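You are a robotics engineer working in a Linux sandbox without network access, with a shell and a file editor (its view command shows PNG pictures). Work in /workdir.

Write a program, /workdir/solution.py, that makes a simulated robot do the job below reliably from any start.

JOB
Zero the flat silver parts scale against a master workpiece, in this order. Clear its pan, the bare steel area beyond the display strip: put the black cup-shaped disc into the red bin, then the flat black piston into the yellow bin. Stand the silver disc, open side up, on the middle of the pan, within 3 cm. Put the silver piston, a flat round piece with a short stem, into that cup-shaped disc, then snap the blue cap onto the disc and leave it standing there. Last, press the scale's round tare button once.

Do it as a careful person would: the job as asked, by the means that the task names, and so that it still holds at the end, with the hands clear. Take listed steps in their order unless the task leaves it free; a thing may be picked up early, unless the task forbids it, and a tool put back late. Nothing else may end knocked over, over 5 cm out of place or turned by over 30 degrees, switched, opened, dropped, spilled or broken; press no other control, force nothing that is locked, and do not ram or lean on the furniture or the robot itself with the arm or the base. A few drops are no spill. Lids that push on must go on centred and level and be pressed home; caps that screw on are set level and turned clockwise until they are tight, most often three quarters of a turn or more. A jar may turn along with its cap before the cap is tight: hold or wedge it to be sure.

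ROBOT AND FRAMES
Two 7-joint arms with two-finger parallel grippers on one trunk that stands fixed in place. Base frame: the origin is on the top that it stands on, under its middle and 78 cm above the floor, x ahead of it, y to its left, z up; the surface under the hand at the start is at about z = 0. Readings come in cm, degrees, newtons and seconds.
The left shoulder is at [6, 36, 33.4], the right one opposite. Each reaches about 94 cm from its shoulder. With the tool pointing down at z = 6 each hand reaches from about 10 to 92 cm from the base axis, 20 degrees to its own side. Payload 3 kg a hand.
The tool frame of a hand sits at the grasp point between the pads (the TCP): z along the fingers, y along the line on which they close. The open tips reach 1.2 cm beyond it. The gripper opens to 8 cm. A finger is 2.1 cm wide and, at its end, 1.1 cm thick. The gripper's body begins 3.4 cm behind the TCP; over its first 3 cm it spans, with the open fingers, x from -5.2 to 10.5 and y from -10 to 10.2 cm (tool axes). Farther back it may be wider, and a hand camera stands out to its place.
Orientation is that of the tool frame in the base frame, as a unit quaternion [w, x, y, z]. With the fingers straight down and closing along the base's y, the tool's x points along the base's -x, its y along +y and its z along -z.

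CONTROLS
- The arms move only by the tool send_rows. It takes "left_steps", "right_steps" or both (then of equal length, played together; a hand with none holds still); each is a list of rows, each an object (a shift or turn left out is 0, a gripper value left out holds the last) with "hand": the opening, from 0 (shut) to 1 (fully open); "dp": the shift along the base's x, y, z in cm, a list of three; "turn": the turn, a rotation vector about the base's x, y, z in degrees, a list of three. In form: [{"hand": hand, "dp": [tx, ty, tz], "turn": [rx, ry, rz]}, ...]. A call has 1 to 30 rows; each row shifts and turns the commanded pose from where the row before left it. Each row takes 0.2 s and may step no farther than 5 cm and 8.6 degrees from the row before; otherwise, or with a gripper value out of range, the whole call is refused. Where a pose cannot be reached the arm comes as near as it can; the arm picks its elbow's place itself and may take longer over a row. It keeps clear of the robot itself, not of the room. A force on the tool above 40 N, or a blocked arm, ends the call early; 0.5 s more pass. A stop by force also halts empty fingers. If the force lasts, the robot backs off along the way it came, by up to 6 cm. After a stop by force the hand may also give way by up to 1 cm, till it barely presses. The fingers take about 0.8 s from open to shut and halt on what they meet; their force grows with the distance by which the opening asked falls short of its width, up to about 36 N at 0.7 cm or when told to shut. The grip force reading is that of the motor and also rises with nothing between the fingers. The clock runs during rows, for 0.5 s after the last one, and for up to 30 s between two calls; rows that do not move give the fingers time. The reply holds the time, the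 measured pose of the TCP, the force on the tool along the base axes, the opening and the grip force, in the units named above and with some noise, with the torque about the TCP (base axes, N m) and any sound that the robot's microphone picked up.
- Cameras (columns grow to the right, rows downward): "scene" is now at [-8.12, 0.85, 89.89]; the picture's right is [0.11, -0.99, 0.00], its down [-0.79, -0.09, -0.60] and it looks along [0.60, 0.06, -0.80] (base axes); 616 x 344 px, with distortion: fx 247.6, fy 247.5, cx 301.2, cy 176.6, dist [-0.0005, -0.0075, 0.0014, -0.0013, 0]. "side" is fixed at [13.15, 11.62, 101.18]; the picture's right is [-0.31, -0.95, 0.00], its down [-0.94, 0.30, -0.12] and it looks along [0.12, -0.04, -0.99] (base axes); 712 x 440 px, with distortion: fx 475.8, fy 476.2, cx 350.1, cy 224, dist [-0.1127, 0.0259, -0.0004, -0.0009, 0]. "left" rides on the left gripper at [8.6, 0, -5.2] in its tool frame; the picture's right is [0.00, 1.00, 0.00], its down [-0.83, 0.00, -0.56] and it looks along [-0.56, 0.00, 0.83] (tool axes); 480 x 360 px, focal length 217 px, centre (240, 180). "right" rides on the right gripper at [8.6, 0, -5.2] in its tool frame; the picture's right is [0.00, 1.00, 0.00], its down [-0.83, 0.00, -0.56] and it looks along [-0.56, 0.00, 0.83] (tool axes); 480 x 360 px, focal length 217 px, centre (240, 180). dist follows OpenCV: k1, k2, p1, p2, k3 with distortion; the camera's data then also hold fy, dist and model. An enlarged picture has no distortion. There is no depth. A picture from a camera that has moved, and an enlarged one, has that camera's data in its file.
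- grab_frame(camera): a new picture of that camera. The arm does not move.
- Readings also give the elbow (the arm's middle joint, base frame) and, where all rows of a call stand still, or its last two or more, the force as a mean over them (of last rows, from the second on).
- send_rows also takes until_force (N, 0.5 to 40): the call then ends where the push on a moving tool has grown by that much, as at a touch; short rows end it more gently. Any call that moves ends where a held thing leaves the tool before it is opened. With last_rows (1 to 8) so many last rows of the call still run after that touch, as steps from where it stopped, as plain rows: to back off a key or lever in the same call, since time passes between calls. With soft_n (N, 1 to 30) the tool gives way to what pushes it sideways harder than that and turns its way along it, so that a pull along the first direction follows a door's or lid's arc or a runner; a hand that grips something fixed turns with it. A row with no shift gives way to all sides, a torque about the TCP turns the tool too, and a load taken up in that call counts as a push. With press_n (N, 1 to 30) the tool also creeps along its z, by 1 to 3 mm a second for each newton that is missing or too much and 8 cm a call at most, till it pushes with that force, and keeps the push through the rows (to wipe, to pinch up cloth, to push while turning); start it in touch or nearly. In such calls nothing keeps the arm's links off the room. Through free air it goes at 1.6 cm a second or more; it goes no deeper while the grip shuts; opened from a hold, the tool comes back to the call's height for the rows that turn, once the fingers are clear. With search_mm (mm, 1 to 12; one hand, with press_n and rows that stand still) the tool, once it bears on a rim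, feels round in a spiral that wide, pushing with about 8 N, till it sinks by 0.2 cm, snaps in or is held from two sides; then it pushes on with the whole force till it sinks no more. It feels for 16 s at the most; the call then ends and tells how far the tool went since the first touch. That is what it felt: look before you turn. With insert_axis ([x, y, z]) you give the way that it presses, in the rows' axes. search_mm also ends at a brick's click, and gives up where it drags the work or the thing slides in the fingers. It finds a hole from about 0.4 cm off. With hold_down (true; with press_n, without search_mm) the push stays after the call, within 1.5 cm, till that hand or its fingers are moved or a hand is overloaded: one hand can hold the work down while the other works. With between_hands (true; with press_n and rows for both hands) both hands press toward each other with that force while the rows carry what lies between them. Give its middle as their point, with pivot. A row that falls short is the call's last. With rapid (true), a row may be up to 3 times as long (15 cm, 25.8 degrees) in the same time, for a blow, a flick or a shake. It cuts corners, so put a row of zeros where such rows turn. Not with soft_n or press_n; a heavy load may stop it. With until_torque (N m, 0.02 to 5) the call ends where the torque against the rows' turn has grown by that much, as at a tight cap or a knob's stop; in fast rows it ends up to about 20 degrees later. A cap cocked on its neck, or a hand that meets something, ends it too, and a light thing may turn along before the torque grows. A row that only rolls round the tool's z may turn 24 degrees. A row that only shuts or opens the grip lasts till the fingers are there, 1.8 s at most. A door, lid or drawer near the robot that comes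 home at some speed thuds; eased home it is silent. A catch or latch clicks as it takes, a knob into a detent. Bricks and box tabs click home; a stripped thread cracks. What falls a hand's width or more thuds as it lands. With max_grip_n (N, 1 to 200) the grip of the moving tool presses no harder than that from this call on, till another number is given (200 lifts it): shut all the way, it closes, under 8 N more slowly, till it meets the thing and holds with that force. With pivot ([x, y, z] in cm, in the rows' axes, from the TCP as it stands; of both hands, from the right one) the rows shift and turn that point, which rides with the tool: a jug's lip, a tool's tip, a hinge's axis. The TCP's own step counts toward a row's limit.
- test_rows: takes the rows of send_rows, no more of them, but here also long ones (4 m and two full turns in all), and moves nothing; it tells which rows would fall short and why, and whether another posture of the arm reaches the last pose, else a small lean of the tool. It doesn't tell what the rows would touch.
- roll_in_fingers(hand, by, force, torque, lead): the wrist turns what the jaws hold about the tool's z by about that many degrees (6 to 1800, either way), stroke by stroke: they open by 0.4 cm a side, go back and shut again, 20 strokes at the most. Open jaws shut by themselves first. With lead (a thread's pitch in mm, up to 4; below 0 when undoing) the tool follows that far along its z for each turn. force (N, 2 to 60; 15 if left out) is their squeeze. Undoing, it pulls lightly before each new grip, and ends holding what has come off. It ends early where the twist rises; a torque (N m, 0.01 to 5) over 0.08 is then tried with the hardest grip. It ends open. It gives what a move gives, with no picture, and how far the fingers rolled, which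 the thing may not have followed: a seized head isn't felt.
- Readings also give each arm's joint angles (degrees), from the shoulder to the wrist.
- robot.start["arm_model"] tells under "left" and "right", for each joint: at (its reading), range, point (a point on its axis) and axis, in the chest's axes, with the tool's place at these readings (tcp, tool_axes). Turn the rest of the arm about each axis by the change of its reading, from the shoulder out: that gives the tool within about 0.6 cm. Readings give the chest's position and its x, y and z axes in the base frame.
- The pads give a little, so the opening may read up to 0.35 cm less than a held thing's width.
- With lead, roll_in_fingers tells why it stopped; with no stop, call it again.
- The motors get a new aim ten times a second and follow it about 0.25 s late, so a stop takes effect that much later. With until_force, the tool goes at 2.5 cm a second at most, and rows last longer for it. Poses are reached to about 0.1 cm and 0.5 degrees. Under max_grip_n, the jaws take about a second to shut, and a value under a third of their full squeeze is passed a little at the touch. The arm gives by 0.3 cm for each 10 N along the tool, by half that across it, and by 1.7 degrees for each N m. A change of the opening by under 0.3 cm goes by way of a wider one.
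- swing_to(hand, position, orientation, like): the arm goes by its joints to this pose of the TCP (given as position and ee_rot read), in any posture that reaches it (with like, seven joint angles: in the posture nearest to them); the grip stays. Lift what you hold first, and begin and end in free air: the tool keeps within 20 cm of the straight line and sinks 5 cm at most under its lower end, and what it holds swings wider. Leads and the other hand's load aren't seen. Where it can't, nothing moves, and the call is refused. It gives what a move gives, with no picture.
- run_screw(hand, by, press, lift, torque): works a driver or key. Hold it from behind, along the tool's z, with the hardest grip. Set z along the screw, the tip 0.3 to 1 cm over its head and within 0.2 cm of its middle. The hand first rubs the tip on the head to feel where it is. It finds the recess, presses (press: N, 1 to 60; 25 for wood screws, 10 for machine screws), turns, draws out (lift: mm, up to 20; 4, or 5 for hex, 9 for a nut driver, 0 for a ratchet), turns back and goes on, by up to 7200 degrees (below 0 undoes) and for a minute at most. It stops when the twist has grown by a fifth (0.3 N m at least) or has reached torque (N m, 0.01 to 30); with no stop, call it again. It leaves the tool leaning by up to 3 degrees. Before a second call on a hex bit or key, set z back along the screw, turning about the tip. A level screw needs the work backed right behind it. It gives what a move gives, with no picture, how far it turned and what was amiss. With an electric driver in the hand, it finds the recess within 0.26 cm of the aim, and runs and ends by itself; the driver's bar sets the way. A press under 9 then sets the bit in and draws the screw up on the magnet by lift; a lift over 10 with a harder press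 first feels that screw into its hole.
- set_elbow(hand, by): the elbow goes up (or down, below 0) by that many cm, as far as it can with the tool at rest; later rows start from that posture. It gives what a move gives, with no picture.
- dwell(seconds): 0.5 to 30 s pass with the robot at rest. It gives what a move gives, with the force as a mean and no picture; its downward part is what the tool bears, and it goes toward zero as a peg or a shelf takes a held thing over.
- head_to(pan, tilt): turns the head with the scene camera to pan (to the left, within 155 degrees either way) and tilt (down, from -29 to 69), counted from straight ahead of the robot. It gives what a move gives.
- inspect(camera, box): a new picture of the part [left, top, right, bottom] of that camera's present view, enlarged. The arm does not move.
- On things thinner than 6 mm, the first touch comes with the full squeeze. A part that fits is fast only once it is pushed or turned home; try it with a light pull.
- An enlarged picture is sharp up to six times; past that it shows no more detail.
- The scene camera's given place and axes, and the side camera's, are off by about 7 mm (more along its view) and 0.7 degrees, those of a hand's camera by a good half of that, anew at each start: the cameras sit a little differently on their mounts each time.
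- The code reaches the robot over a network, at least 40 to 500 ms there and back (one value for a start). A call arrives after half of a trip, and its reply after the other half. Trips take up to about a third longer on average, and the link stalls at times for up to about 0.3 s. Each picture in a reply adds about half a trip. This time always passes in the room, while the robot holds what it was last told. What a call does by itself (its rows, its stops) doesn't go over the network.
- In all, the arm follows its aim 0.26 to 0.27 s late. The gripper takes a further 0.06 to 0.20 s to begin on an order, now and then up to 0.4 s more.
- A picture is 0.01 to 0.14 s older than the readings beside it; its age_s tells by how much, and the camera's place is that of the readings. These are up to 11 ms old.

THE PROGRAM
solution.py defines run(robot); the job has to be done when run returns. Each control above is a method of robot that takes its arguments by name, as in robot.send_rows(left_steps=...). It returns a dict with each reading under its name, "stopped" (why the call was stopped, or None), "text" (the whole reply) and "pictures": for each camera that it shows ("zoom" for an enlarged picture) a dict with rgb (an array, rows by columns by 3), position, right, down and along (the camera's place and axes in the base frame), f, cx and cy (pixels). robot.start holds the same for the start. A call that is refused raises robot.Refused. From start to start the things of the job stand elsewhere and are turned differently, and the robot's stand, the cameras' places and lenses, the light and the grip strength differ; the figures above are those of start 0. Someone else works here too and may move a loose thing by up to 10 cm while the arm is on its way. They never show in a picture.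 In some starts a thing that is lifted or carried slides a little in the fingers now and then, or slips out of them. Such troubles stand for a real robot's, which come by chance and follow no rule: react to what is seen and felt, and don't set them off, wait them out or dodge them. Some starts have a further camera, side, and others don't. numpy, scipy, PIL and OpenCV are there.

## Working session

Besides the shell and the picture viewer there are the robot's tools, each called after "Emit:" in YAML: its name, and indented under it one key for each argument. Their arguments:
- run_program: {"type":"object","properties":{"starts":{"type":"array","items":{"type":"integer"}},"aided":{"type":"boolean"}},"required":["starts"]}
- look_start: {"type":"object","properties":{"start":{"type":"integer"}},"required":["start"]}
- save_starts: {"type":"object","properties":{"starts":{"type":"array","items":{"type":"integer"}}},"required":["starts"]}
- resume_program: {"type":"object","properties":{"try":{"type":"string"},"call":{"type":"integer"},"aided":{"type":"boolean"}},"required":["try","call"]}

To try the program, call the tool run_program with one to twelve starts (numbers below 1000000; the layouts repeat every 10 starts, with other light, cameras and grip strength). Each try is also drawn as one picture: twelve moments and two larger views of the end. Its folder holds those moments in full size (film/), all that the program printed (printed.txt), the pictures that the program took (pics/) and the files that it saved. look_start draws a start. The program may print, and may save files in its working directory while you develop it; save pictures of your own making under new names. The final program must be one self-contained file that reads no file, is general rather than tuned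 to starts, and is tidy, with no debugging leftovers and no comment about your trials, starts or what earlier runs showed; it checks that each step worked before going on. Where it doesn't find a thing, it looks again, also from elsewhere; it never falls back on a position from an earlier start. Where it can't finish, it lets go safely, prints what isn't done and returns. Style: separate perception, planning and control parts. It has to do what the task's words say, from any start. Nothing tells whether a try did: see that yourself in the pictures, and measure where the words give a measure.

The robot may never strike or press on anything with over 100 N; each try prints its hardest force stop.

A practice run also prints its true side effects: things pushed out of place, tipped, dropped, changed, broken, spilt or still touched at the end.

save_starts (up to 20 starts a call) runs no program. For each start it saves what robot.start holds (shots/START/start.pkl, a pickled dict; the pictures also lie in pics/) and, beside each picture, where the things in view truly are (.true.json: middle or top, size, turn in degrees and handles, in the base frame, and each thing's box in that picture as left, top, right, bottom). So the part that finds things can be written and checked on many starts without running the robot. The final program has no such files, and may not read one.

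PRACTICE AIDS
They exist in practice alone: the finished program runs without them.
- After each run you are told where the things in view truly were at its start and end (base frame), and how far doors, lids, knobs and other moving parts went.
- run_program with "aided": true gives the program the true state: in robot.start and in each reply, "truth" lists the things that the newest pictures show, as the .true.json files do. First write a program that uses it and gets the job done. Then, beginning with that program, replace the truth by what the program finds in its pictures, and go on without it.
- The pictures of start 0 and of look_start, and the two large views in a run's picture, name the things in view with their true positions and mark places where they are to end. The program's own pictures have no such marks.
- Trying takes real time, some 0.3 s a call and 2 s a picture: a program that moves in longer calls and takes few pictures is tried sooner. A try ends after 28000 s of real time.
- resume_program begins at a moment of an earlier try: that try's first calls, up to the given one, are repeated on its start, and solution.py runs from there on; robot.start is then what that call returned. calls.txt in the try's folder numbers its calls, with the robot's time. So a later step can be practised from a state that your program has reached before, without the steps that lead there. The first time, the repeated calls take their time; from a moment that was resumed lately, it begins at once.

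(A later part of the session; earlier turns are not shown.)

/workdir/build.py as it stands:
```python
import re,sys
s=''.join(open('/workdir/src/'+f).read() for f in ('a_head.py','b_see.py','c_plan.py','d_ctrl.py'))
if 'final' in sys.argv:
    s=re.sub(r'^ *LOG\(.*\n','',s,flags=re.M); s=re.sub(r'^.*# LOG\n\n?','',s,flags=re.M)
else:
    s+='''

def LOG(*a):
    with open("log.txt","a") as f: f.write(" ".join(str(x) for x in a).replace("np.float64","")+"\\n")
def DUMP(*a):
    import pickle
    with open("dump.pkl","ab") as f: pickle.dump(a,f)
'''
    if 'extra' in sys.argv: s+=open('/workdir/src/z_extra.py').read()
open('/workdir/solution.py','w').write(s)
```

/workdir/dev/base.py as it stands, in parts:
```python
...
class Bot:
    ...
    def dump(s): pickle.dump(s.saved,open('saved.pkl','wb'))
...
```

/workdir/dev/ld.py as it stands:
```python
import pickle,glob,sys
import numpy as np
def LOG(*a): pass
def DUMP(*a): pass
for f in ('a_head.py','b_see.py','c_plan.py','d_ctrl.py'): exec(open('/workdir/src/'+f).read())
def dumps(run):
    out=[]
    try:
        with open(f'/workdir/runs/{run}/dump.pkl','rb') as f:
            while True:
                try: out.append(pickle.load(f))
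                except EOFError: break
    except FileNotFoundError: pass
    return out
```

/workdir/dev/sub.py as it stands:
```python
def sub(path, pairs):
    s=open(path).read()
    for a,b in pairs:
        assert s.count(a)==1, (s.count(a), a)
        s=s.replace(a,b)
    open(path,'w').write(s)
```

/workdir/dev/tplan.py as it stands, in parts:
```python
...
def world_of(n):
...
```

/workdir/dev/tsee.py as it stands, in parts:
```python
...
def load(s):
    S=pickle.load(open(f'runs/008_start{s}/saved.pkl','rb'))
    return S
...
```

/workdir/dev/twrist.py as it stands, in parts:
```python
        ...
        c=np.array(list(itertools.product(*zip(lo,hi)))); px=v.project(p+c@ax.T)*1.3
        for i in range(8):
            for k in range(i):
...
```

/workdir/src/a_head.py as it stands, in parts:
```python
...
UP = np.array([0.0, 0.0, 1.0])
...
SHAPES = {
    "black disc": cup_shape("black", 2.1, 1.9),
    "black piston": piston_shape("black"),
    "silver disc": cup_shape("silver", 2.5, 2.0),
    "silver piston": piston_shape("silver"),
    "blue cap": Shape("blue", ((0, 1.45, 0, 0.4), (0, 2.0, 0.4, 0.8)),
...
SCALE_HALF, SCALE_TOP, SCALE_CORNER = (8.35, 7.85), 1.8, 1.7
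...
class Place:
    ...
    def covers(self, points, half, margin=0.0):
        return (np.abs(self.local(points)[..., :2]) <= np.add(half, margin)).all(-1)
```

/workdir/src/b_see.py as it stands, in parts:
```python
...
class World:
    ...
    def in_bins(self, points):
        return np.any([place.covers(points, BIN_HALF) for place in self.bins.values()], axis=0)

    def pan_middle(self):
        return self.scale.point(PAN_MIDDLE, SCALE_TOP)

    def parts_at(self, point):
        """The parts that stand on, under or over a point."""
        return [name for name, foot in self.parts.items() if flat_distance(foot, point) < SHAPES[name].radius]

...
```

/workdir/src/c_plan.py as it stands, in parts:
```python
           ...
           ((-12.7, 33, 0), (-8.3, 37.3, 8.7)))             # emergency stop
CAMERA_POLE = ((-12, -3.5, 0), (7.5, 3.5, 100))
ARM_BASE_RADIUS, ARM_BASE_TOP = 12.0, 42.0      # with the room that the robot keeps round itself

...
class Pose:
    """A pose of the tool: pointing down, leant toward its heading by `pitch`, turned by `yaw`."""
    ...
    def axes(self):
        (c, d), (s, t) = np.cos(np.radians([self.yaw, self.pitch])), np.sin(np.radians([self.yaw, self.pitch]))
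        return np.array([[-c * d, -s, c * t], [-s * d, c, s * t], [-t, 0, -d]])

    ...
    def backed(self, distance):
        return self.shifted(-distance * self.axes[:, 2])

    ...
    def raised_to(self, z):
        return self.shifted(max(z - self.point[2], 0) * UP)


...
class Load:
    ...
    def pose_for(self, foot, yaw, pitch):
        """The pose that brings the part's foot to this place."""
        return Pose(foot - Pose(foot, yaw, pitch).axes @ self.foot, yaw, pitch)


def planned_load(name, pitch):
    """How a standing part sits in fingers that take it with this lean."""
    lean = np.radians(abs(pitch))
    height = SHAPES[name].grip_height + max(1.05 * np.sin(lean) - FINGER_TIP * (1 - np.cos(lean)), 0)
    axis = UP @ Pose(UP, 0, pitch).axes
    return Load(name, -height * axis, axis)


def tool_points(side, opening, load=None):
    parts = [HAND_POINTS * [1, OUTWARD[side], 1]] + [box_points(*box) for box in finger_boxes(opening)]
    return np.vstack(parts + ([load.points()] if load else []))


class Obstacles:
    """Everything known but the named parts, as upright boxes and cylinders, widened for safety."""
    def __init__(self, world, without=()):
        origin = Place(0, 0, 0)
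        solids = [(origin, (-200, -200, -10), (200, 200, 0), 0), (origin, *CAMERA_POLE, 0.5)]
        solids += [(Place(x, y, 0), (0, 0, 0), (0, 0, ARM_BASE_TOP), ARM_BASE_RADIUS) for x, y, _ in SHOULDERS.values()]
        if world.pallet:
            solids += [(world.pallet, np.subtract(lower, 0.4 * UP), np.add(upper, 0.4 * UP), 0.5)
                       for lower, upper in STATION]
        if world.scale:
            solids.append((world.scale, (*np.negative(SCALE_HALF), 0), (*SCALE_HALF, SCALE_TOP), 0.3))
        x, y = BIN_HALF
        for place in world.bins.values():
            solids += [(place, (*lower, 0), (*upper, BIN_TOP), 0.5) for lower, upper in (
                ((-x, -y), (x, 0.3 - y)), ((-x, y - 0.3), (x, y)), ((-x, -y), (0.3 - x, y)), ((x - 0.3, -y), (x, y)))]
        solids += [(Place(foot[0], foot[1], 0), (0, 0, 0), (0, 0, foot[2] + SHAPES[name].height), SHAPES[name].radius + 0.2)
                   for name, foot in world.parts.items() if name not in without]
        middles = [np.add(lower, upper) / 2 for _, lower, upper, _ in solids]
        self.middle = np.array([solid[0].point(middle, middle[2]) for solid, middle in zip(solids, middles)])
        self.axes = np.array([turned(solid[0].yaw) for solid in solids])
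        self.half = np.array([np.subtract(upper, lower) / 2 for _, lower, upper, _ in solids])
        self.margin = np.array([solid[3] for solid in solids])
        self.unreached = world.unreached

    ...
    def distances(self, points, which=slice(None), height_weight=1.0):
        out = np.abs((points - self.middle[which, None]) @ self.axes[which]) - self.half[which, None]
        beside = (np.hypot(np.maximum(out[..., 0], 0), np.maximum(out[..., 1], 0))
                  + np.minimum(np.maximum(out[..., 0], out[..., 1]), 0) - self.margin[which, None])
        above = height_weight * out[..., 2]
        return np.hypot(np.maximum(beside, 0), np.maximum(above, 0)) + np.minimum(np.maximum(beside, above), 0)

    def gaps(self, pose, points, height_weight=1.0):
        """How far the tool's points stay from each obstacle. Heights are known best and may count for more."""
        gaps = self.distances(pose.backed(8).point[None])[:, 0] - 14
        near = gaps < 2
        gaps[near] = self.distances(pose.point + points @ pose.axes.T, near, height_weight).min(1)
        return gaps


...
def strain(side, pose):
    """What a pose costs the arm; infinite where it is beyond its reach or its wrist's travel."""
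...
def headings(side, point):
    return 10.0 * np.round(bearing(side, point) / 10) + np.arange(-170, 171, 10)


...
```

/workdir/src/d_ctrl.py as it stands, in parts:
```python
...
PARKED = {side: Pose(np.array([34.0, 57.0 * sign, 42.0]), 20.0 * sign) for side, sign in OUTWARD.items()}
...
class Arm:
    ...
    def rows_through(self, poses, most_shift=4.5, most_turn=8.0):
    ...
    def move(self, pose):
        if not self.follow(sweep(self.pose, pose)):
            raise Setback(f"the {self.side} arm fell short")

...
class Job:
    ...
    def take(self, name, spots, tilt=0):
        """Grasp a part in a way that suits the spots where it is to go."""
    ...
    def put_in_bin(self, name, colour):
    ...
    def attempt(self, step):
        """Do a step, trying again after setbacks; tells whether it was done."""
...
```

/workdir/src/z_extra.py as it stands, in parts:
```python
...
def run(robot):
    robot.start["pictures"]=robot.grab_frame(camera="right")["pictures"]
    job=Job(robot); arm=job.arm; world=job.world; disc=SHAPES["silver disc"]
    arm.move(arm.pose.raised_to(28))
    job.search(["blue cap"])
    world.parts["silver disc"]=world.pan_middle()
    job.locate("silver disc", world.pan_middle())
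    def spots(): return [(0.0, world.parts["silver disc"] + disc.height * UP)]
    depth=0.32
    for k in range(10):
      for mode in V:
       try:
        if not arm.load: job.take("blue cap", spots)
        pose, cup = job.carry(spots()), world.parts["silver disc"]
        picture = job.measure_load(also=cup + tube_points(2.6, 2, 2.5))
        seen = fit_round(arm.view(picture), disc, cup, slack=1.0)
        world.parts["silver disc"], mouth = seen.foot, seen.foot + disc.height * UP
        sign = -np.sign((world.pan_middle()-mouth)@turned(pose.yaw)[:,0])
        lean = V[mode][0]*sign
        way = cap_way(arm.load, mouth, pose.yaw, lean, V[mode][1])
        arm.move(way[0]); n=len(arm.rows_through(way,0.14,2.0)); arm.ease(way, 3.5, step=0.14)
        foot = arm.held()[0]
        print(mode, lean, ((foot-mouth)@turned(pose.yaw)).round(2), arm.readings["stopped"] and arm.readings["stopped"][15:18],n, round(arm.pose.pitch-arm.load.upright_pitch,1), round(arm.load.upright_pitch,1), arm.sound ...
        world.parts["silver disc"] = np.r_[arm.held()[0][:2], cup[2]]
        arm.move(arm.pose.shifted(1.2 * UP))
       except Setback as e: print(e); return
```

Emit:
resume_program:
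  try: "028_start57"
  call: 145

```text
start 57: the program ran to its end; ended at 357 s after 58 calls; force stops 1, the hardest at 43 N; side effects: none; picture: runs/029_start57/film.png
truly, at the start (base frame, cm): disc middle [40.8, 1.3, 2.9], turned -11.0 degrees; rejects bin middle [38.3, 28.0, 2.5], turned 21.0 degrees; piston middle [37.0, 6.8, 2.6], turned -168.0 degrees; pistons bin middle [47.9, -24.4, 2.5], turned 166.0 degrees; disc middle [34.9, 14.4, 1.3], turned 76.0 degrees; parts scale pan top [36.7, 1.1, 1.8], turned -90.0 degrees; piston middle [47.3, 9.6, 0.8], turned 2.0 degrees; parts scale tare button middle [28.7, -4.1, 1.9], slid to -0.0 (shut 0.0, open 0.2); emergency stop middle [49.0, 39.9, 8.1], slid to 0.0 (shut 0.0, open 0.8); disc middle [56.4, 11.1, 16.1], turned 0.0 degrees; pallet plate middle [59.5, 4.8, 13.0], turned 0.0 degrees; conveyor stop button middle [43.2, 39.9, 6.0], slid to -0.0 (shut 0.0, open 0.4); conveyor start button middle [43.2, 43.8, 6.0], slid to -0.0 (shut 0.0, open 0.4); belt speed dial middle [44.1, 48.5, 6.4], turned to 0.0 degrees (shut -45.0, open 45.0); cap middle [45.4, -11.0, 0.4], turned 0.0 degrees; main switch middle [49.6, 55.3, 6.4], turned to 90.0 degrees (shut 0.0, open 90.0)
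truly, at the end (base frame, cm): disc middle [38.3, 28.1, 1.4], turned 18.0 degrees; rejects bin middle [38.3, 28.0, 2.5], turned 21.0 degrees; piston middle [48.0, -24.7, 1.1], turned -170.0 degrees; pistons bin middle [47.9, -24.4, 2.5], turned 166.0 degrees; disc middle [34.9, 14.4, 1.3], turned 76.0 degrees; parts scale pan top [36.7, 1.1, 1.8], turned -90.0 degrees; piston middle [50.7, 1.0, 0.8], turned 1.0 degrees; parts scale tare button middle [28.7, -4.1, 1.9], slid to -0.0 (shut 0.0, open 0.2); cap middle [34.7, -11.4, 0.4], turned -19.0 degrees; parts scale middle [34.9, 1.1, 0.9], turned -90.0 degrees; pallet plate middle [59.5, 4.8, 13.0], turned 0.0 degrees; disc middle [56.4, 11.1, 16.1], turned 0.0 degrees; pallet gate middle [47.1, 65.0, 13.5], slid to 0.0 (shut 0.0, open 2.4); press lever middle [43.5, 90.5, 32.0], turned to -0.0 degrees (shut 0.0, open 90.0); destination switch middle [44.3, 55.3, 6.4], turned to -45.0 degrees (shut -45.0, open 45.0); belt speed dial middle [44.1, 48.5, 6.4], turned to 0.0 degrees (shut -45.0, open 45.0)
truly, parts that move: parts scale tare button slides from 0 (shut) to 2 (open) mm: -0 at the start, -0 to -0 on the way, -0 at the end; emergency stop slides from 0 (shut) to 8 (open) mm: 0 at the start, 0 to 0 on the way, 0 at the end; conveyor stop button slides from 0 (shut) to 4 (open) mm: -0 at the start, -0 to -0 on the way, -0 at the end; conveyor start button slides from 0 (shut) to 4 (open) mm: -0 at the start, -0 to -0 on the way, -0 at the end; belt speed dial turns from -45 (shut) to 45 (open) degrees: 0 at the start, 0 to 0 on the way, 0 at the end; main switch turns from 0 (shut) to 90 (open) degrees: 90 at the start, 90 to 90 on the way, 90 at the end; destination switch turns from -45 (shut) to 45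 (open) degrees: -45 at the start, -45 to -45 on the way, -45 at the end; pallet gate slides from 0 (shut) to 24 (open) mm: 0 at the start, 0 to 0 on the way, 0 at the end
the blue cap slipped out of the fingers
```

```bash
cd /workdir && python - <<'EOF'
s=open('src/z_extra.py').read()
a=s.index('    robot.start["pictures"]=robot'); b=s.index('    def spots()')
s=s[:a]+'''    job=Job(robot); world=job.world; disc=SHAPES["silver disc"]
    for step in (job.look_round, lambda: job.put_in_bin("black disc","red"), lambda: job.put_in_bin("black piston","yellow"), job.stand_disc, job.put_piston_in):
        job.attempt(step)
'''+s[b:]
s=s.replace('''        if not arm.load: job.take("blue cap", spots)
''','''        if not job.arm.load: job.take("blue cap", spots)
        arm=job.arm
''').replace("print(e); return","print(e)").replace("range(10)","range(8)")
open('src/z_extra.py','w').write(s)
EOF
python build.py extra
```

```text
(no output)
```

Emit:
run_program:
  starts: [47,53]
  aided: true

```text
start 47: the program ran to its end; ended at 576 s after 289 calls; force stops 0; side effects: cap is still touched; picture: runs/030_start47/film.png
truly, at the start (base frame, cm): disc middle [40.8, 1.3, 2.9], turned -11.0 degrees; rejects bin middle [38.3, 28.0, 2.5], turned 21.0 degrees; piston middle [37.0, 6.8, 2.6], turned -168.0 degrees; pistons bin middle [47.9, -24.4, 2.5], turned 166.0 degrees; disc middle [34.9, 14.4, 1.3], turned 76.0 degrees; parts scale pan top [36.7, 1.1, 1.8], turned -90.0 degrees; piston middle [47.3, 9.6, 0.8], turned 2.0 degrees; parts scale tare button middle [28.7, -4.1, 1.9], slid to -0.0 (shut 0.0, open 0.2); disc middle [56.4, 11.1, 16.1], turned 0.0 degrees; pallet plate middle [59.5, 4.8, 13.0], turned 0.0 degrees; emergency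 stop middle [49.0, 39.9, 8.1], slid to 0.0 (shut 0.0, open 0.8); conveyor stop button middle [43.2, 39.9, 6.0], slid to -0.0 (shut 0.0, open 0.4); conveyor start button middle [43.2, 43.8, 6.0], slid to -0.0 (shut 0.0, open 0.4); cap middle [45.4, -11.0, 0.4], turned 0.0 degrees; belt speed dial middle [44.1, 48.5, 6.4], turned to 0.0 degrees (shut -45.0, open 45.0); main switch middle [49.6, 55.3, 6.4], turned to 90.0 degrees (shut 0.0, open 90.0)
truly, at the end (base frame, cm): disc middle [38.3, 28.0, 1.4], turned 9.0 degrees; rejects bin middle [38.2, 28.0, 2.5], turned 21.0 degrees; piston middle [47.8, -24.6, 1.1], turned -170.0 degrees; pistons bin middle [47.9, -24.4, 2.5], turned 166.0 degrees; disc middle [38.3, 0.3, 3.1], turned 81.0 degrees; parts scale pan top [36.7, 1.1, 1.8], turned -90.0 degrees; piston middle [38.3, 0.3, 3.1], turned 5.0 degrees; parts scale tare button middle [28.7, -4.1, 1.9], slid to -0.0 (shut 0.0, open 0.2); cap middle [38.2, 0.3, 5.6], turned -9.0 degrees; parts scale middle [34.9, 1.1, 0.9], turned -90.0 degrees; pallet plate middle [59.5, 4.8, 13.0], turned 0.0 degrees; disc middle [56.4, 11.1, 16.1], turned 0.0 degrees; pallet gate middle [47.1, 65.0, 13.5], slid to 0.0 (shut 0.0, open 2.4); destination switch middle [44.3, 55.3, 6.4], turned to -45.0 degrees (shut -45.0, open 45.0); belt speed dial middle [44.1, 48.5, 6.4], turned to 0.0 degrees (shut -45.0, open 45.0); main switch middle [49.6, 55.3, 6.4], turned to 90.0 degrees (shut 0.0, open 90.0)
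truly, parts that move: parts scale tare button slides from 0 (shut) to 2 (open) mm: -0 at the start, -0 to -0 on the way, -0 at the end; emergency stop slides from 0 (shut) to 8 (open) mm: 0 at the start, 0 to 0 on the way, 0 at the end; conveyor stop button slides from 0 (shut) to 4 (open) mm: -0 at the start, -0 to -0 on the way, -0 at the end; conveyor start button slides from 0 (shut) to 4 (open) mm: -0 at the start, -0 to -0 on the way, -0 at the end; belt speed dial turns from -45 (shut) to 45 (open) degrees: 0 at the start, 0 to 0 on the way, 0 at the end; main switch turns from 0 (shut) to 90 (open) degrees: 90 at the start, 90 to 90 on the way, 90 at the end; pallet gate slides from 0 (shut) to 24 (open) mm: 0 at the start, 0 to 0 on the way, 0 at the end; destination switch turns from -45 (shut) to 45 (open) degrees: -45 at the start, -45 to -45 on the way, -45 at the end
0 10.0 [-0.48 -0.03 -0.2 ] 20  21 0.6 -0.1 []
1 -10.0 [ 0.43 -0.02  0.12] 18  21 -6.4 -0.2 []
2 -15.0 [ 0.62 -0.14 -0.22] 23  23 -2.1 -2.2 []
0 10.0 [-0.43 -0.03 -0.26] 22  22 -0.4 -2.3 []
1 10.0 [-0.71  0.12 -0.23] 21  22 2.2 -2.3 []
2 -15.0 [ 0.64 -0.15 -0.25] None 24 -0.1 -2.3 []
0 -10.0 [ 0.52  0.03 -0.27] 22  22 -0.0 -2.5 []
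1 10.0 [-0.57 -0.   -0.22] 22  22 0.3 -2.4 []
2 -15.0 [ 0.58 -0.04 -0.27] 24  24 -0.3 -2.4 []
0 10.0 [-0.38  0.02 -0.22] 21  21 0.1 -2.0 []
1 -10.0 [ 0.88 -0.06 -0.21] 22  22 -0.1 -2.2 []
2 15.0 [-0.5  -0.03 -0.2 ] 24  24 0.4 -2.2 []
0 10.0 [-0.46 -0.16 -0.24] 23  23 0.0 -2.2 []
1 -10.0 [ 0.58 -0.1  -0.27] 22  22 -0.1 -2.1 []
2 15.0 [-0.67 -0.04 -0.26] 24  24 0.1 -2.3 []
0 -10.0 [ 0.52  0.05 -0.27] 22  22 0.1 -2.4 []
1 10.0 [-0.77 -0.03 -0.24] None 21 0.1 -2.2 []
2 -15.0 [ 0.83 -0.01 -0.29] None 25 0.0 -2.2 []
0 -10.0 [ 0.46  0.04 -0.23] 22  22 -0.3 -2.2 []
1 10.0 [-0.78  0.   -0.23] 22  22 0.2 -2.2 []
2 -15.0 [ 0.68 -0.14 -0.24] 24  24 -0.1 -2.4 []
0 10.0 [-0.39  0.04 -0.23] 22  22 0.1 -2.2 []
1 -10.0 [ 0.69 -0.04 -0.26] 22  22 -0.1 -2.2 []
2 15.0 [-0.69 -0.05 -0.28] None 24 0.2 -2.4 []

start 53: the program ran to its end; ended at 684 s after 472 calls; force stops 0; side effects: none; picture: runs/030_start53/film.png
truly, at the start (base frame, cm): disc middle [25.1, 2.6, 2.9], turned -81.0 degrees; rejects bin middle [26.4, 27.0, 2.5], turned -171.0 degrees; piston middle [23.5, 10.1, 2.6], turned 99.0 degrees; pistons bin middle [40.6, -28.5, 2.5], turned 78.0 degrees; disc middle [17.5, 17.0, 1.3], turned 0.0 degrees; parts scale pan top [20.8, 6.1, 1.8], turned -90.0 degrees; piston middle [36.9, 4.2, 0.8], turned -70.0 degrees; parts scale tare button middle [12.8, 0.9, 1.9], slid to -0.0 (shut 0.0, open 0.2); emergency stop middle [39.0, 44.9, 8.1], slid to 0.0 (shut 0.0, open 0.8); conveyor stop button middle [33.2, 44.9, 6.0], slid to -0.0 (shut 0.0, open 0.4); conveyor start button middle [33.2, 48.8, 6.0], slid to -0.0 (shut 0.0, open 0.4); disc middle [46.4, 16.1, 16.1], turned 0.0 degrees; belt speed dial middle [34.1, 53.5, 6.4], turned to 0.0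 degrees (shut -45.0, open 45.0); main switch middle [39.6, 60.3, 6.4], turned to 90.0 degrees (shut 0.0, open 90.0); pallet plate middle [49.5, 9.8, 13.0], turned 0.0 degrees; destination switch middle [34.3, 60.3, 6.4], turned to -45.0 degrees (shut -45.0, open 45.0)
truly, at the end (base frame, cm): disc middle [26.1, 27.0, 1.4], turned -30.0 degrees; rejects bin middle [26.4, 27.0, 2.5], turned -171.0 degrees; piston middle [41.4, -28.6, 1.1], turned 49.0 degrees; pistons bin middle [40.6, -28.5, 2.5], turned 78.0 degrees; disc middle [15.3, 21.6, 1.3], turned 6.0 degrees; parts scale pan top [20.8, 6.1, 1.8], turned -90.0 degrees; piston middle [15.4, 21.5, 1.3], turned 13.0 degrees; parts scale tare button middle [12.8, 0.9, 1.9], slid to -0.0 (shut 0.0, open 0.2); cap middle [29.5, -6.0, 0.4], turned 0.0 degrees; pallet plate middle [49.5, 9.8, 13.0], turned 0.0 degrees; parts scale middle [19.0, 6.1, 0.9], turned -90.0 degrees; disc middle [46.4, 16.1, 16.1], turned 0.0 degrees; pallet gate middle [37.1, 70.0, 13.5], slid to 0.0 (shut 0.0, open 2.4); destination switch middle [34.3, 60.3, 6.4], turned to -45.0 degrees (shut -45.0, open 45.0); belt speed dial middle [34.1, 53.5, 6.4], turned to 0.0 degrees (shut -45.0, open 45.0); main switch middle [39.6, 60.3, 6.4], turned to 90.0 degrees (shut 0.0, open 90.0)
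truly, parts that move: parts scale tare button slides from 0 (shut) to 2 (open) mm: -0 at the start, -0 to -0 on the way, -0 at the end; emergency stop slides from 0 (shut) to 8 (open) mm: 0 at the start, 0 to 0 on the way, 0 at the end; conveyor stop button slides from 0 (shut) to 4 (open) mm: -0 at the start, -0 to -0 on the way, -0 at the end; conveyor start button slides from 0 (shut) to 4 (open) mm: -0 at the start, -0 to -0 on the way, -0 at the end; belt speed dial turns from -45 (shut) to 45 (open) degrees: 0 at the start, 0 to 0 on the way, 0 at the end; main switch turns from 0 (shut) to 90 (open) degrees: 90 at the start, 90 to 90 on the way, 90 at the end; destination switch turns from -45 (shut) to 45 (open) degrees: -45 at the start, -45 to -45 on the way, -45 at the end; pallet gate slides from 0 (shut) to 24 (open) mm: 0 at the start, 0 to 0 on the way, 0 at the end
Setback: the silver disc was no longer under the fingers.
Setback: the right hand did not get to its place.
Setback: there is no room to grasp the silver disc.
Setback: there is no room to grasp the silver disc.
Setback: there is no room to grasp the silver disc.
Setback: there is no room to grasp the silver disc.
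Setback: there is no room to grasp the silver disc.
Setback: there is no room to grasp the silver disc.
Setback: there is no room to grasp the silver disc.
Setback: there is no room to grasp the silver disc.
Setback: there is no room to grasp the silver disc.
Setback: there is no room to grasp the silver disc.
there is no room to grasp the blue cap
there is no room to grasp the blue cap
there is no room to grasp the blue cap
there is no room to grasp the blue cap
there is no room to grasp the blue cap
there is no room to grasp the blue cap
there is no room to grasp the blue cap
there is no room to grasp the blue cap
there is no room to grasp the blue cap
there is no room to grasp the blue cap
there is no room to grasp the blue cap
there is no room to grasp the blue cap
there is no room to grasp the blue cap
there is no room to grasp the blue cap
there is no room to grasp the blue cap
there is no room to grasp the blue cap
there is no room to grasp the blue cap
there is no room to grasp the blue cap
there is no room to grasp the blue cap
there is no room to grasp the blue cap
there is no room to grasp the blue cap
there is no room to grasp the blue cap
there is no room to grasp the blue cap
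there is no room to grasp the blue cap
```

```bash
cd /workdir && grep -v '^J' runs/030_start53/log.txt | awk '/plan silver disc/{c++} c>=1' | cut -c1-420 | head -24; grep -n "gripped blue\|^load blue" runs/028_start57/log.txt | head -12
```

```text
plan silver disc right Pose(point=array([18.20069073, 16.18166986,  2.        ]), yaw=(90.0), pitch=0)
follow red (26.4,27.0,190) 0.61 0.0
scale (18.8,6.0,0) 0.26 (18.9,7.7,-1) 0.21
sight silver disc [18.2  16.18  0.  ] -> [17.45 16.93 -0.  ] 0.56
sight silver disc [17.45 16.93  0.  ] -> [17.75 16.91 -0.52] 0.08
SETBACK the silver disc was no longer under the fingers [17.34 17.06  8.91] 194.9
plan silver disc right Pose(point=array([17.44686946, 16.93095154,  2.08694717]), yaw=(90.0), pitch=5)
follow red (26.4,27.0,190) 0.76 0.0
scale (18.9,6.1,1) 0.23 (18.9,6.1,1) 0.23
sight silver disc [17.45 16.93  0.  ] -> [18.02 16.65  0.1 ] 0.06
sight silver disc [15.05 21.93  0.  ] -> [15.05 21.89 -0.16] 0.8
survey ((17.446869463369417), (16.930951539794865), 24) (18.8,6.1,0) (50.0,9.2,0) {'red': (26.4,26.9,190), 'yellow': (40.5,-28.6,77)} {'blue cap': [30.0, -6.2, 0.0], 'silver piston': [37.2, 3.8, 0.0], 'black disc': [26.0, 26.9, 0.3], 'black piston': [41.3, -28.7, 0.3], 'silver disc': [15.0, 21.9, 0.0]}
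plan silver disc None None
TEST right Pose(point=array([21.02025003, 21.86356669, 24.        ]), yaw=(0.0), pitch=(-15.0)) right hand would fall short: row 6, 7 (row 6: the arm would meet the other arm; short by 0.5 cm and 0.0 degrees; no clear posture reaches the last pose from here; it does with the tool turned by [0.0, 15.0, 0.0] degrees about the base axes)
TEST right Pose(point=array([21.02025003, 21.86356669, 24.        ]), yaw=(0.0), pitch=(-15.0)) right hand would fall short: row 6, 7 (row 6: the arm would meet the other arm; short by 0.6 cm and 0.0 degrees; no clear posture reaches the last pose from here; it does with the tool turned by [0.0, 15.0, 0.0] degrees about the base axes)
TEST right Pose(point=array([21.02025003, 21.86356669, 24.        ]), yaw=(0.0), pitch=(-15.0)) right hand would fall short: row 9 (row 9: the arm would meet the other arm; short by 0.6 cm and 0.0 degrees; no clear posture reaches the last pose from here; it does with the tool turned by [0.0, 15.0, 0.0] degrees about the base axes)
TEST right Pose(point=array([21.02025003, 21.86356669, 24.        ]), yaw=(0.0), pitch=(-15.0)) right hand would fall short: row 19 (row 19: the arm would meet the other arm; short by 0.9 cm and 0.0 degrees; no clear posture reaches the last pose from here; it does with the tool turned by [0.0, 15.0, 0.0] degrees about the base axes)
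TEST right Pose(point=array([21.02025003, 21.86356669, 24.        ]), yaw=(0.0), pitch=(-15.0)) right hand would fall short: row 21 (row 21: the arm would meet the other arm; short by 0.7 cm and 0.0 degrees; no clear posture reaches the last pose from here; it does with the tool turned by [0.0, 15.0, 0.0] degrees about the base axes)
TEST right Pose(point=array([21.02025003, 21.86356669, 24.        ]), yaw=(0.0), pitch=(-15.0)) right hand would fall short: row 28 (row 28: the arm would meet the other arm; short by 0.9 cm and 0.0 degrees; no clear posture reaches the last pose from here; it does with the tool turned by [0.0, 15.0, 0.0] degrees about the base axes)
TEST right Pose(point=array([21.02025003, 21.86356669, 24.        ]), yaw=(0.0), pitch=(-15.0)) right hand would fall short: row 6, 7 (row 6: the arm would meet the other arm; short by 0.5 cm and 0.0 degrees; no clear posture reaches the last pose from here; it does with the tool turned by [0.0, 15.0, 0.0] degrees about the base axes)
TEST right Pose(point=array([21.02025003, 21.86356669, 24.        ]), yaw=(0.0), pitch=(-15.0)) right hand would fall short: row 6, 7 (row 6: the arm would meet the other arm; short by 0.6 cm and 0.0 degrees; no clear posture reaches the last pose from here; it does with the tool turned by [0.0, 15.0, 0.0] degrees about the base axes)
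TEST right Pose(point=array([21.02025003, 21.86356669, 24.        ]), yaw=(0.0), pitch=(-15.0)) right hand would fall short: row 9 (row 9: the arm would meet the other arm; short by 0.6 cm and 0.0 degrees; no clear posture reaches the last pose from here; it does with the tool turned by [0.0, 15.0, 0.0] degrees about the base axes)
TEST right Pose(point=array([21.02025003, 21.86356669, 24.        ]), yaw=(0.0), pitch=(-15.0)) right hand would fall short: row 19 (row 19: the arm would meet the other arm; short by 0.9 cm and 0.0 degrees; no clear posture reaches the last pose from here; it does with the tool turned by [0.0, 15.0, 0.0] degrees about the base axes)
TEST right Pose(point=array([21.02025003, 21.86356669, 24.        ]), yaw=(0.0), pitch=(-15.0)) right hand would fall short: row 21 (row 21: the arm would meet the other arm; short by 0.7 cm and 0.0 degrees; no clear posture reaches the last pose from here; it does with the tool turned by [0.0, 15.0, 0.0] degrees about the base axes)
151:gripped blue cap 3.87 [-0.15  0.08 -0.18]
153:load blue cap [-0.01  0.08 -0.07] 0.8 0.68
160:load blue cap [-0.03  0.01  0.02] 0.3 0.69
167:load blue cap [-0.02  0.01  0.  ] 0.5 0.7
174:load blue cap [ 0.02 -0.05  0.01] 0.4 0.69
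181:load blue cap [-0.01  0.04  0.01] 0.3 0.69
188:load blue cap [-0.03 -0.02  0.03] 0.4 0.68
211:gripped blue cap 3.8 [0.05 0.12 0.09]
213:load blue cap [-0.06  0.07 -0.03] 0.7 0.63
```

View /workdir/runs/030_start53/film.png

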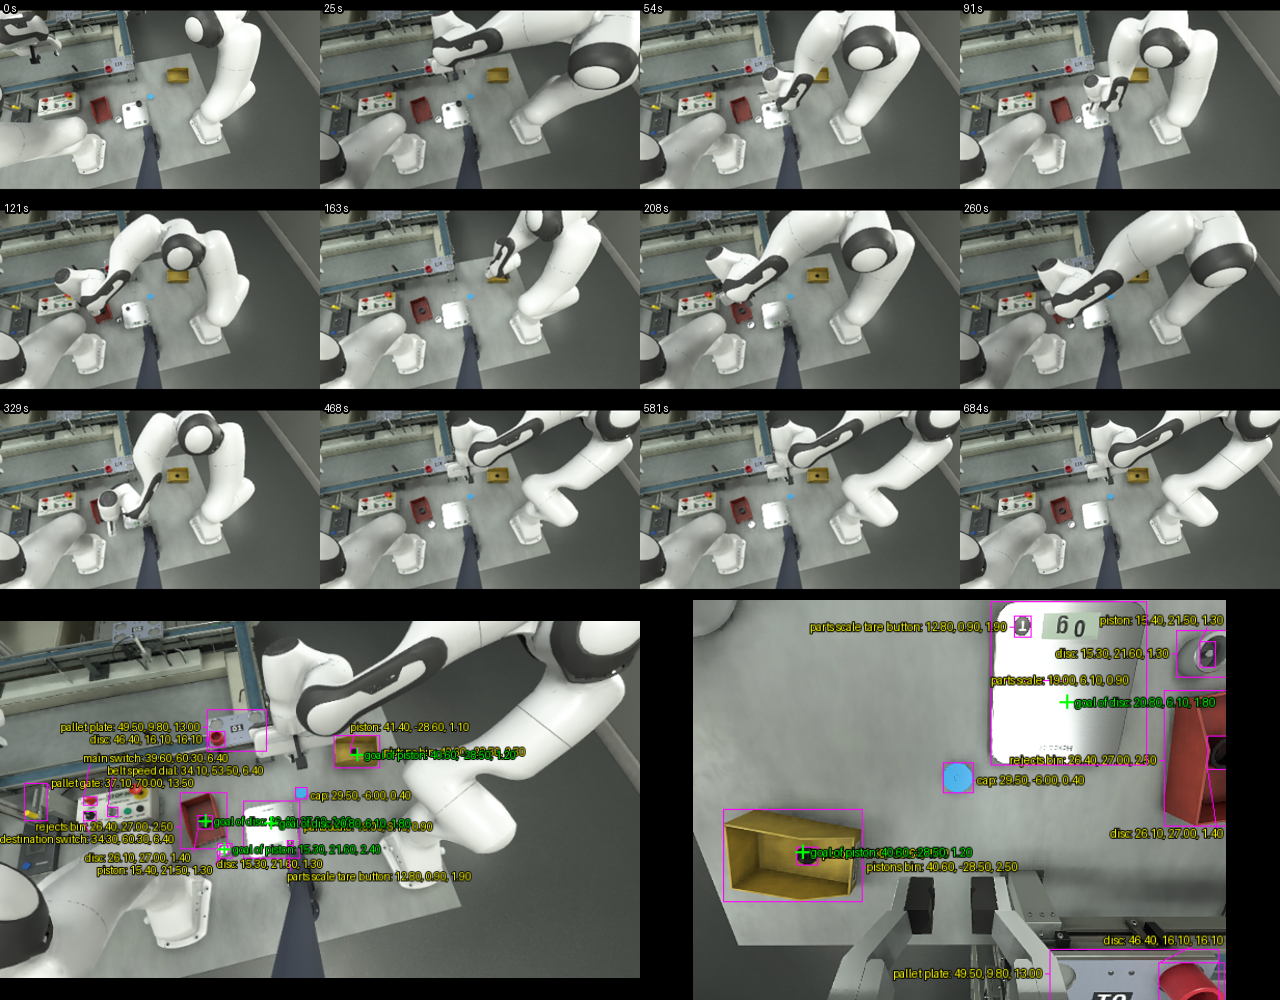

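```bash
cd /workdir && cat > src/z_extra.py <<'EOF'

def run(robot):
    import pickle
    job = Job(robot); R, L = job.arms['right'], job.arms['left']
    L.move(L.pose.raised_to(32)); L.move(PARKED['left'])
    R.move(Pose(np.array([36.,-5,30]),30,0))
    R.move(Pose(np.array([26.,8,14]),70,0))
    rng=np.random.default_rng(0); out=[]
    for k in range(420):
        if k<260:
            a=np.radians(rng.uniform(-85,-25)); d=rng.uniform(12,22); p=np.array([6+d*np.cos(a),36+d*np.sin(a),2.0])
        else:
            p=np.array([rng.uniform(6,16),rng.uniform(-3,16),2.0])
        yaw=rng.uniform(-20,240); pitch=rng.choice([0,0,-15,15,-30,30])
        pose=Pose(p,yaw,pitch)
        away=np.array([26.,8,9])
        way=[Pose(away,(yaw+70)/2,pitch/2),Pose(away,yaw,pitch),pose.backed(7),pose]
        t=robot.test_rows(right_steps=R.rows_through(way,100,200))['text']
        out.append((p,yaw,pitch,t))
    pickle.dump(out,open('probe.pkl','wb'))
EOF
python build.py extra
```

```text
(no output)
```

Emit:
run_program:
  starts: [7]
  aided: true

```text
start 7: the program ran to its end; ended at 57 s after 424 calls; force stops 0; side effects: none; picture: runs/031_start7/film.png
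truly, at the start (base frame, cm): disc middle [40.8, 1.3, 2.9], turned -11.0 degrees; rejects bin middle [38.3, 28.0, 2.5], turned 21.0 degrees; piston middle [37.0, 6.8, 2.6], turned -168.0 degrees; pistons bin middle [47.9, -24.4, 2.5], turned 166.0 degrees; disc middle [34.9, 14.4, 1.3], turned 76.0 degrees; parts scale pan top [36.7, 1.1, 1.8], turned -90.0 degrees; piston middle [47.3, 9.6, 0.8], turned 2.0 degrees; parts scale tare button middle [28.7, -4.1, 1.9], slid to -0.0 (shut 0.0, open 0.2); emergency stop middle [49.0, 39.9, 8.1], slid to 0.0 (shut 0.0, open 0.8); conveyor stop button middle [43.2, 39.9, 6.0], slid to -0.0 (shut 0.0, open 0.4); conveyor start button middle [43.2, 43.8, 6.0], slid to -0.0 (shut 0.0, open 0.4); belt speed dial middle [44.1, 48.5, 6.4], turned to 0.0 degrees (shut -45.0, open 45.0); disc middle [56.4, 11.1, 16.1], turned 0.0 degrees; main switch middle [49.6, 55.3, 6.4], turned to 90.0 degrees (shut 0.0, open 90.0); destination switch middle [44.3, 55.3, 6.4], turned to -45.0 degrees (shut -45.0, open 45.0); pallet plate middle [59.5, 4.8, 13.0], turned 0.0 degrees
truly, at the end (base frame, cm): disc middle [40.8, 1.3, 2.9], turned -11.0 degrees; rejects bin middle [38.3, 28.0, 2.5], turned 21.0 degrees; piston middle [37.0, 6.8, 2.6], turned -168.0 degrees; pistons bin middle [47.9, -24.4, 2.5], turned 166.0 degrees; disc middle [34.9, 14.4, 1.3], turned 76.0 degrees; parts scale pan top [36.7, 1.1, 1.8], turned -90.0 degrees; piston middle [47.3, 9.6, 0.8], turned 2.0 degrees; parts scale tare button middle [28.7, -4.1, 1.9], slid to -0.0 (shut 0.0, open 0.2); parts scale middle [34.9, 1.1, 0.9], turned -90.0 degrees; cap middle [45.4, -11.0, 0.4], turned 0.0 degrees; disc middle [56.4, 11.1, 16.1], turned 0.0 degrees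; pallet gate middle [47.1, 65.0, 13.5], slid to 0.0 (shut 0.0, open 2.4); pallet plate middle [59.5, 4.8, 13.0], turned 0.0 degrees; press lever middle [43.5, 90.5, 32.0], turned to -0.0 degrees (shut 0.0, open 90.0); destination switch middle [44.3, 55.3, 6.4], turned to -45.0 degrees (shut -45.0, open 45.0); conveyor stop button middle [43.2, 39.9, 6.0], slid to -0.0 (shut 0.0, open 0.4)
truly, parts that move: parts scale tare button slides from 0 (shut) to 2 (open) mm: -0 at the start, -0 to -0 on the way, -0 at the end; emergency stop slides from 0 (shut) to 8 (open) mm: 0 at the start, 0 to 0 on the way, 0 at the end; conveyor stop button slides from 0 (shut) to 4 (open) mm: -0 at the start, -0 to -0 on the way, -0 at the end; conveyor start button slides from 0 (shut) to 4 (open) mm: -0 at the start, -0 to -0 on the way, -0 at the end; belt speed dial turns from -45 (shut) to 45 (open) degrees: 0 at the start, 0 to 0 on the way, 0 at the end; main switch turns from 0 (shut) to 90 (open) degrees: 90 at the start, 90 to 90 on the way, 90 at the end; destination switch turns from -45 (shut) to 45 (open) degrees: -45 at the start, -45 to -45 on the way, -45 at the end; pallet gate slides from 0 (shut) to 24 (open) mm: 0 at the start, 0 to 0 on the way, 0 at the end
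```

```bash
cd /workdir && cat > dev/tprobe.py <<'EOF'
exec(open('/workdir/dev/ld.py').read())
out=pickle.load(open('/workdir/runs/031_start7/probe.pkl','rb'))
pts=tool_points('right',5.8)
rows=[]
for k,(p,yaw,pitch,t) in enumerate(out):
    pose=Pose(p,yaw,pitch)
    P=np.vstack([q.point+pts@q.axes.T for q in (pose,pose.backed(7))])
    db=np.hypot(P[:,0]-6,P[:,1]-36); i=db.argmin()
    o=np.abs(P[:,:2]-[-2.25,0])-[9.75,3.5]
    dp=np.hypot(np.maximum(o[:,0],0),np.maximum(o[:,1],0))+np.minimum(o.max(1),0); j=dp.argmin()
    v='ok' if 'every row is in reach' in t else 'arm' if 'other arm' in t else 'body' if 'body' in t else 'other'
    rows.append((k,db[i],P[i,2],dp[j],P[j],v,strain('right',pose),yaw,pitch,t))
print('base')
for lo in range(2,18):
    sel=[r for r in rows if r[0]<260 and lo<=r[1]<lo+1 and r[6]<np.inf]
    print(lo,{v:sum(r[5]==v for r in sel) for v in ('ok','arm','body','other')}, [(int(r[7]),int(r[8]),int(r[2])) for r in sel if r[5]=='arm'][:8] if lo>=8 else '')
print('pole')
for lo in np.arange(-4,6,1):
    sel=[r for r in rows if r[0]>=260 and lo<=r[3]<lo+1 and r[6]<np.inf and r[1]>12]
    print(lo,{v:sum(r[5]==v for r in sel) for v in ('ok','arm','body','other')}, [(int(r[7]),int(r[8]),r[4].round().tolist()) for r in sel if r[5]=='body'][:4] if lo>=-1 else '')
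for r in rows:
    if r[5]=='other' and r[6]<np.inf: print(out[r[0]][0].round(),int(r[7]),r[8],round(r[6],1),r[9][:150])
EOF
python dev/tprobe.py | head -60
```

```text
base
2 {'ok': 0, 'arm': 2, 'body': 6, 'other': 0} 
3 {'ok': 0, 'arm': 9, 'body': 15, 'other': 0} 
4 {'ok': 0, 'arm': 5, 'body': 10, 'other': 0} 
5 {'ok': 0, 'arm': 5, 'body': 11, 'other': 0} 
6 {'ok': 0, 'arm': 3, 'body': 19, 'other': 0} 
7 {'ok': 0, 'arm': 8, 'body': 25, 'other': 0} 
8 {'ok': 0, 'arm': 7, 'body': 18, 'other': 0} [(148, 0, 17), (7, 0, 9), (164, 0, 17), (234, 15, 6), (160, 0, 17), (129, 0, 22), (42, -15, 17)]
9 {'ok': 0, 'arm': 6, 'body': 21, 'other': 0} [(233, 30, 10), (25, -15, 6), (127, 0, 10), (64, 0, 10), (93, -15, 26), (2, 0, 9)]
10 {'ok': 16, 'arm': 4, 'body': 4, 'other': 0} [(105, 0, 11), (154, 0, 17), (78, 0, 11), (108, 0, 22)]
11 {'ok': 10, 'arm': 0, 'body': 1, 'other': 0} []
12 {'ok': 8, 'arm': 2, 'body': 0, 'other': 0} [(74, 0, 10), (117, 0, 22)]
13 {'ok': 10, 'arm': 0, 'body': 0, 'other': 0} []
14 {'ok': 4, 'arm': 0, 'body': 0, 'other': 0} []
15 {'ok': 4, 'arm': 0, 'body': 0, 'other': 0} []
16 {'ok': 2, 'arm': 0, 'body': 0, 'other': 0} []
17 {'ok': 1, 'arm': 0, 'body': 0, 'other': 0} []
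pole
-4 {'ok': 12, 'arm': 0, 'body': 60, 'other': 1} 
-3 {'ok': 9, 'arm': 0, 'body': 1, 'other': 0} 
-2 {'ok': 13, 'arm': 0, 'body': 3, 'other': 0} 
-1 {'ok': 17, 'arm': 0, 'body': 1, 'other': 0} [(14, -15, [-1.0, 3.0, 9.0])]
0 {'ok': 9, 'arm': 0, 'body': 0, 'other': 0} []
1 {'ok': 5, 'arm': 0, 'body': 0, 'other': 0} []
2 {'ok': 8, 'arm': 0, 'body': 0, 'other': 0} []
3 {'ok': 1, 'arm': 0, 'body': 0, 'other': 0} []
4 {'ok': 1, 'arm': 0, 'body': 0, 'other': 0} []
5 {'ok': 1, 'arm': 0, 'body': 0, 'other': 0} []
[13. -2.  2.] 49 15 4.8 right hand would fall short: row 4 (row 4: joint 7 at its end (1 is at the shoulder); short by 5.7 cm and 0.0 degrees; no clear posture reaches the la
```

```bash
cd /workdir && python - <<'EOF'
exec(open('/workdir/dev/sub.py').read())
sub('src/c_plan.py', [
('CAMERA_POLE = ((-12, -3.5, 0), (7.5, 3.5, 100))','CAMERA_POLE = ((-12, -2.5, 0), (6.5, 2.5, 100))'),
('ARM_BASE_RADIUS, ARM_BASE_TOP = 12.0, 42.0','ARM_BASE_RADIUS, ARM_BASE_TOP = 10.3, 42.0'),
('(origin, *CAMERA_POLE, 0.5)','(origin, *CAMERA_POLE, 0)'),
])
EOF
cat > dev/tmc.py <<'EOF'
import sys
src=open('/workdir/dev/tplan.py').read().split("if __name__")[0]; exec(src)
import time
def feasible(w,name,spare,leans):
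    foot=w.parts[name]; obs=Obstacles(w,w.parts_at(foot))
    for pitch in leans:
        for side in ('right','left'):
            load=planned_load(name,pitch); pts=tool_points(side,SHAPES[name].grip_width+spare)
            for yaw in headings(side,foot):
                pose=load.pose_for(foot,yaw,pitch)
                if max(strain(side,pose),strain(side,pose.backed(9)))<np.inf and all(obs.gaps(pose.backed(d),pts,2.0).min()>-0.02 for d in (0,1.5,3,5,7,10,13)): return side,yaw,pitch
if __name__=='__main__':
  for n in map(int,sys.argv[1:]):
    w=world_of(n); rng=np.random.default_rng(n)
    if 'blue cap' not in w.parts: w.parts['blue cap']=np.array({3:(29.5,-6,0),4:(32,-6.6,0)}[n])
    for name in ('black disc','black piston','silver disc','silver piston','blue cap'):
        home=w.parts[name]; res=[]
        while len(res)<16:
            a=rng.uniform(0,2*np.pi); p=home+rng.uniform(4,10)*np.array([np.cos(a),np.sin(a),0])
            r=SHAPES[name].radius
            if home[2]>1 and not w.scale.covers(p,SCALE_HALF,-r): continue
            if w.in_bins(p): continue
            if Obstacles(w,[name]).distances(p[None]+0.5*UP,height_weight=100).min()<r+0.5: continue
            w.parts[name]=p
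            m=10 if name=='blue cap' else 20
            std=[q for q in (0,5,-5,10,-10,15,-15,20,-20) if abs(q)<=m]
            if feasible(w,name,1.8,std): res.append('.')
            elif feasible(w,name,0.9,std): res.append('n')
            elif feasible(w,name,0.9,[q for q in (15,-15,20,-20,25,-25,30,-30) if abs(q)>m]): res.append('L')
            else: res.append(f'X({p[0]:.0f},{p[1]:.0f})')
        print(n,name,home.round(0),''.join(res),flush=True)
        del w.parts[name]
        if name=='silver disc': w.parts[name]=w.pan_middle()
EOF
time (python dev/tmc.py 0 1 2 3 4 > /tmp/p1 & python dev/tmc.py 5 6 7 8 9 > /tmp/p2; wait; cat /tmp/p1 /tmp/p2)
```

```text
0 black disc [31.  7.  2.] ................
0 black piston [36. 13.  2.] ................
0 silver disc [25. 22.  0.] ................
0 silver piston [48. 10.  0.] ....X(52,8)...X(53,9).L..X(56,11)..
0 blue cap [42. -2.  0.] ......X(47,-3)....n....
1 black disc [26. -6.  2.] ................
1 black piston [31.  4.  2.] ................
1 silver disc [24. 16.  0.] ................
1 silver piston [39.  4.  0.] .....X(48,9)...L......
1 blue cap [ 37. -12.   0.] ................
2 black disc [26. -9.  2.] ................
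2 black piston [24. -3.  2.] ................
2 silver disc [16. 10.  0.] ................
2 silver piston [36. -1.  0.] .....X(42,1)....X(43,3)X(43,4)X(42,1)...
2 blue cap [ 32. -17.   0.] ................
3 black disc [25.  3.  2.] ................
3 black piston [24. 10.  2.] ................
3 silver disc [18. 17.  0.] ..X(16,26).X(13,23)...X(15,21)..X(14,23).X(13,24)..
3 silver piston [37.  4.  0.] ..X(42,6).............
3 blue cap [30. -6.  0.] ................
4 black disc [22.  0.  2.] ................
4 black piston [18.  7.  2.] ................
4 silver disc [16. 18.  0.] ..L...X(17,28).........
4 silver piston [36.  7.  0.] L..L..L.....X(40,12).X(43,12).
4 blue cap [32. -7.  0.] ...........L....
5 black disc [32. -8.  2.] ................
5 black piston [26.  0.  2.] ................
5 silver disc [14. 10.  0.] ................
5 silver piston [39.  8.  0.] .X(47,2)..............
5 blue cap [ 37. -15.   0.] ................
6 black disc [27.  1.  2.] ................
6 black piston [35.  6.  2.] ................
6 silver disc [20. 18.  0.] ................
6 silver piston [40. 10.  0.] X(45,14)X(50,13)X(42,6)X(42,5)X(47,12)X(46,15)X(41,2)X(45,10)X(45,12)X(42,2)X(45,11)..X(45,12).X(40,15)
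6 blue cap [40. -6.  0.] X(42,1)..X(42,4)..LX(45,-3).X(46,-3)LX(44,-4).L..
7 black disc [41.  1.  2.] ................
7 black piston [37.  7.  2.] ................
7 silver disc [35. 14.  0.] ................
7 silver piston [47. 10.  0.] .X(56,6)....X(56,11).X(53,7)X(53,16)L.X(56,15)..X(52,7)
7 blue cap [ 45. -11.   0.] ..X(55,-8).............
8 black disc [ 22. -13.   2.] ................
8 black piston [23. -4.  2.] ................
8 silver disc [15.  6.  0.] ................
8 silver piston [40.  1.  0.] .X(44,8).........X(47,6).L..
8 blue cap [ 32. -20.   0.] ................
9 black disc [ 31. -11.   2.] ................
9 black piston [30. -3.  2.] ................
9 silver disc [29. 10.  0.] ................
9 silver piston [45.  0.  0.] ....X(52,5)..L.L.X(54,2)..L.
9 blue cap [ 37. -20.   0.] ................
real	2m10.776s
user	3m5.623s
sys	0m0.416s
```

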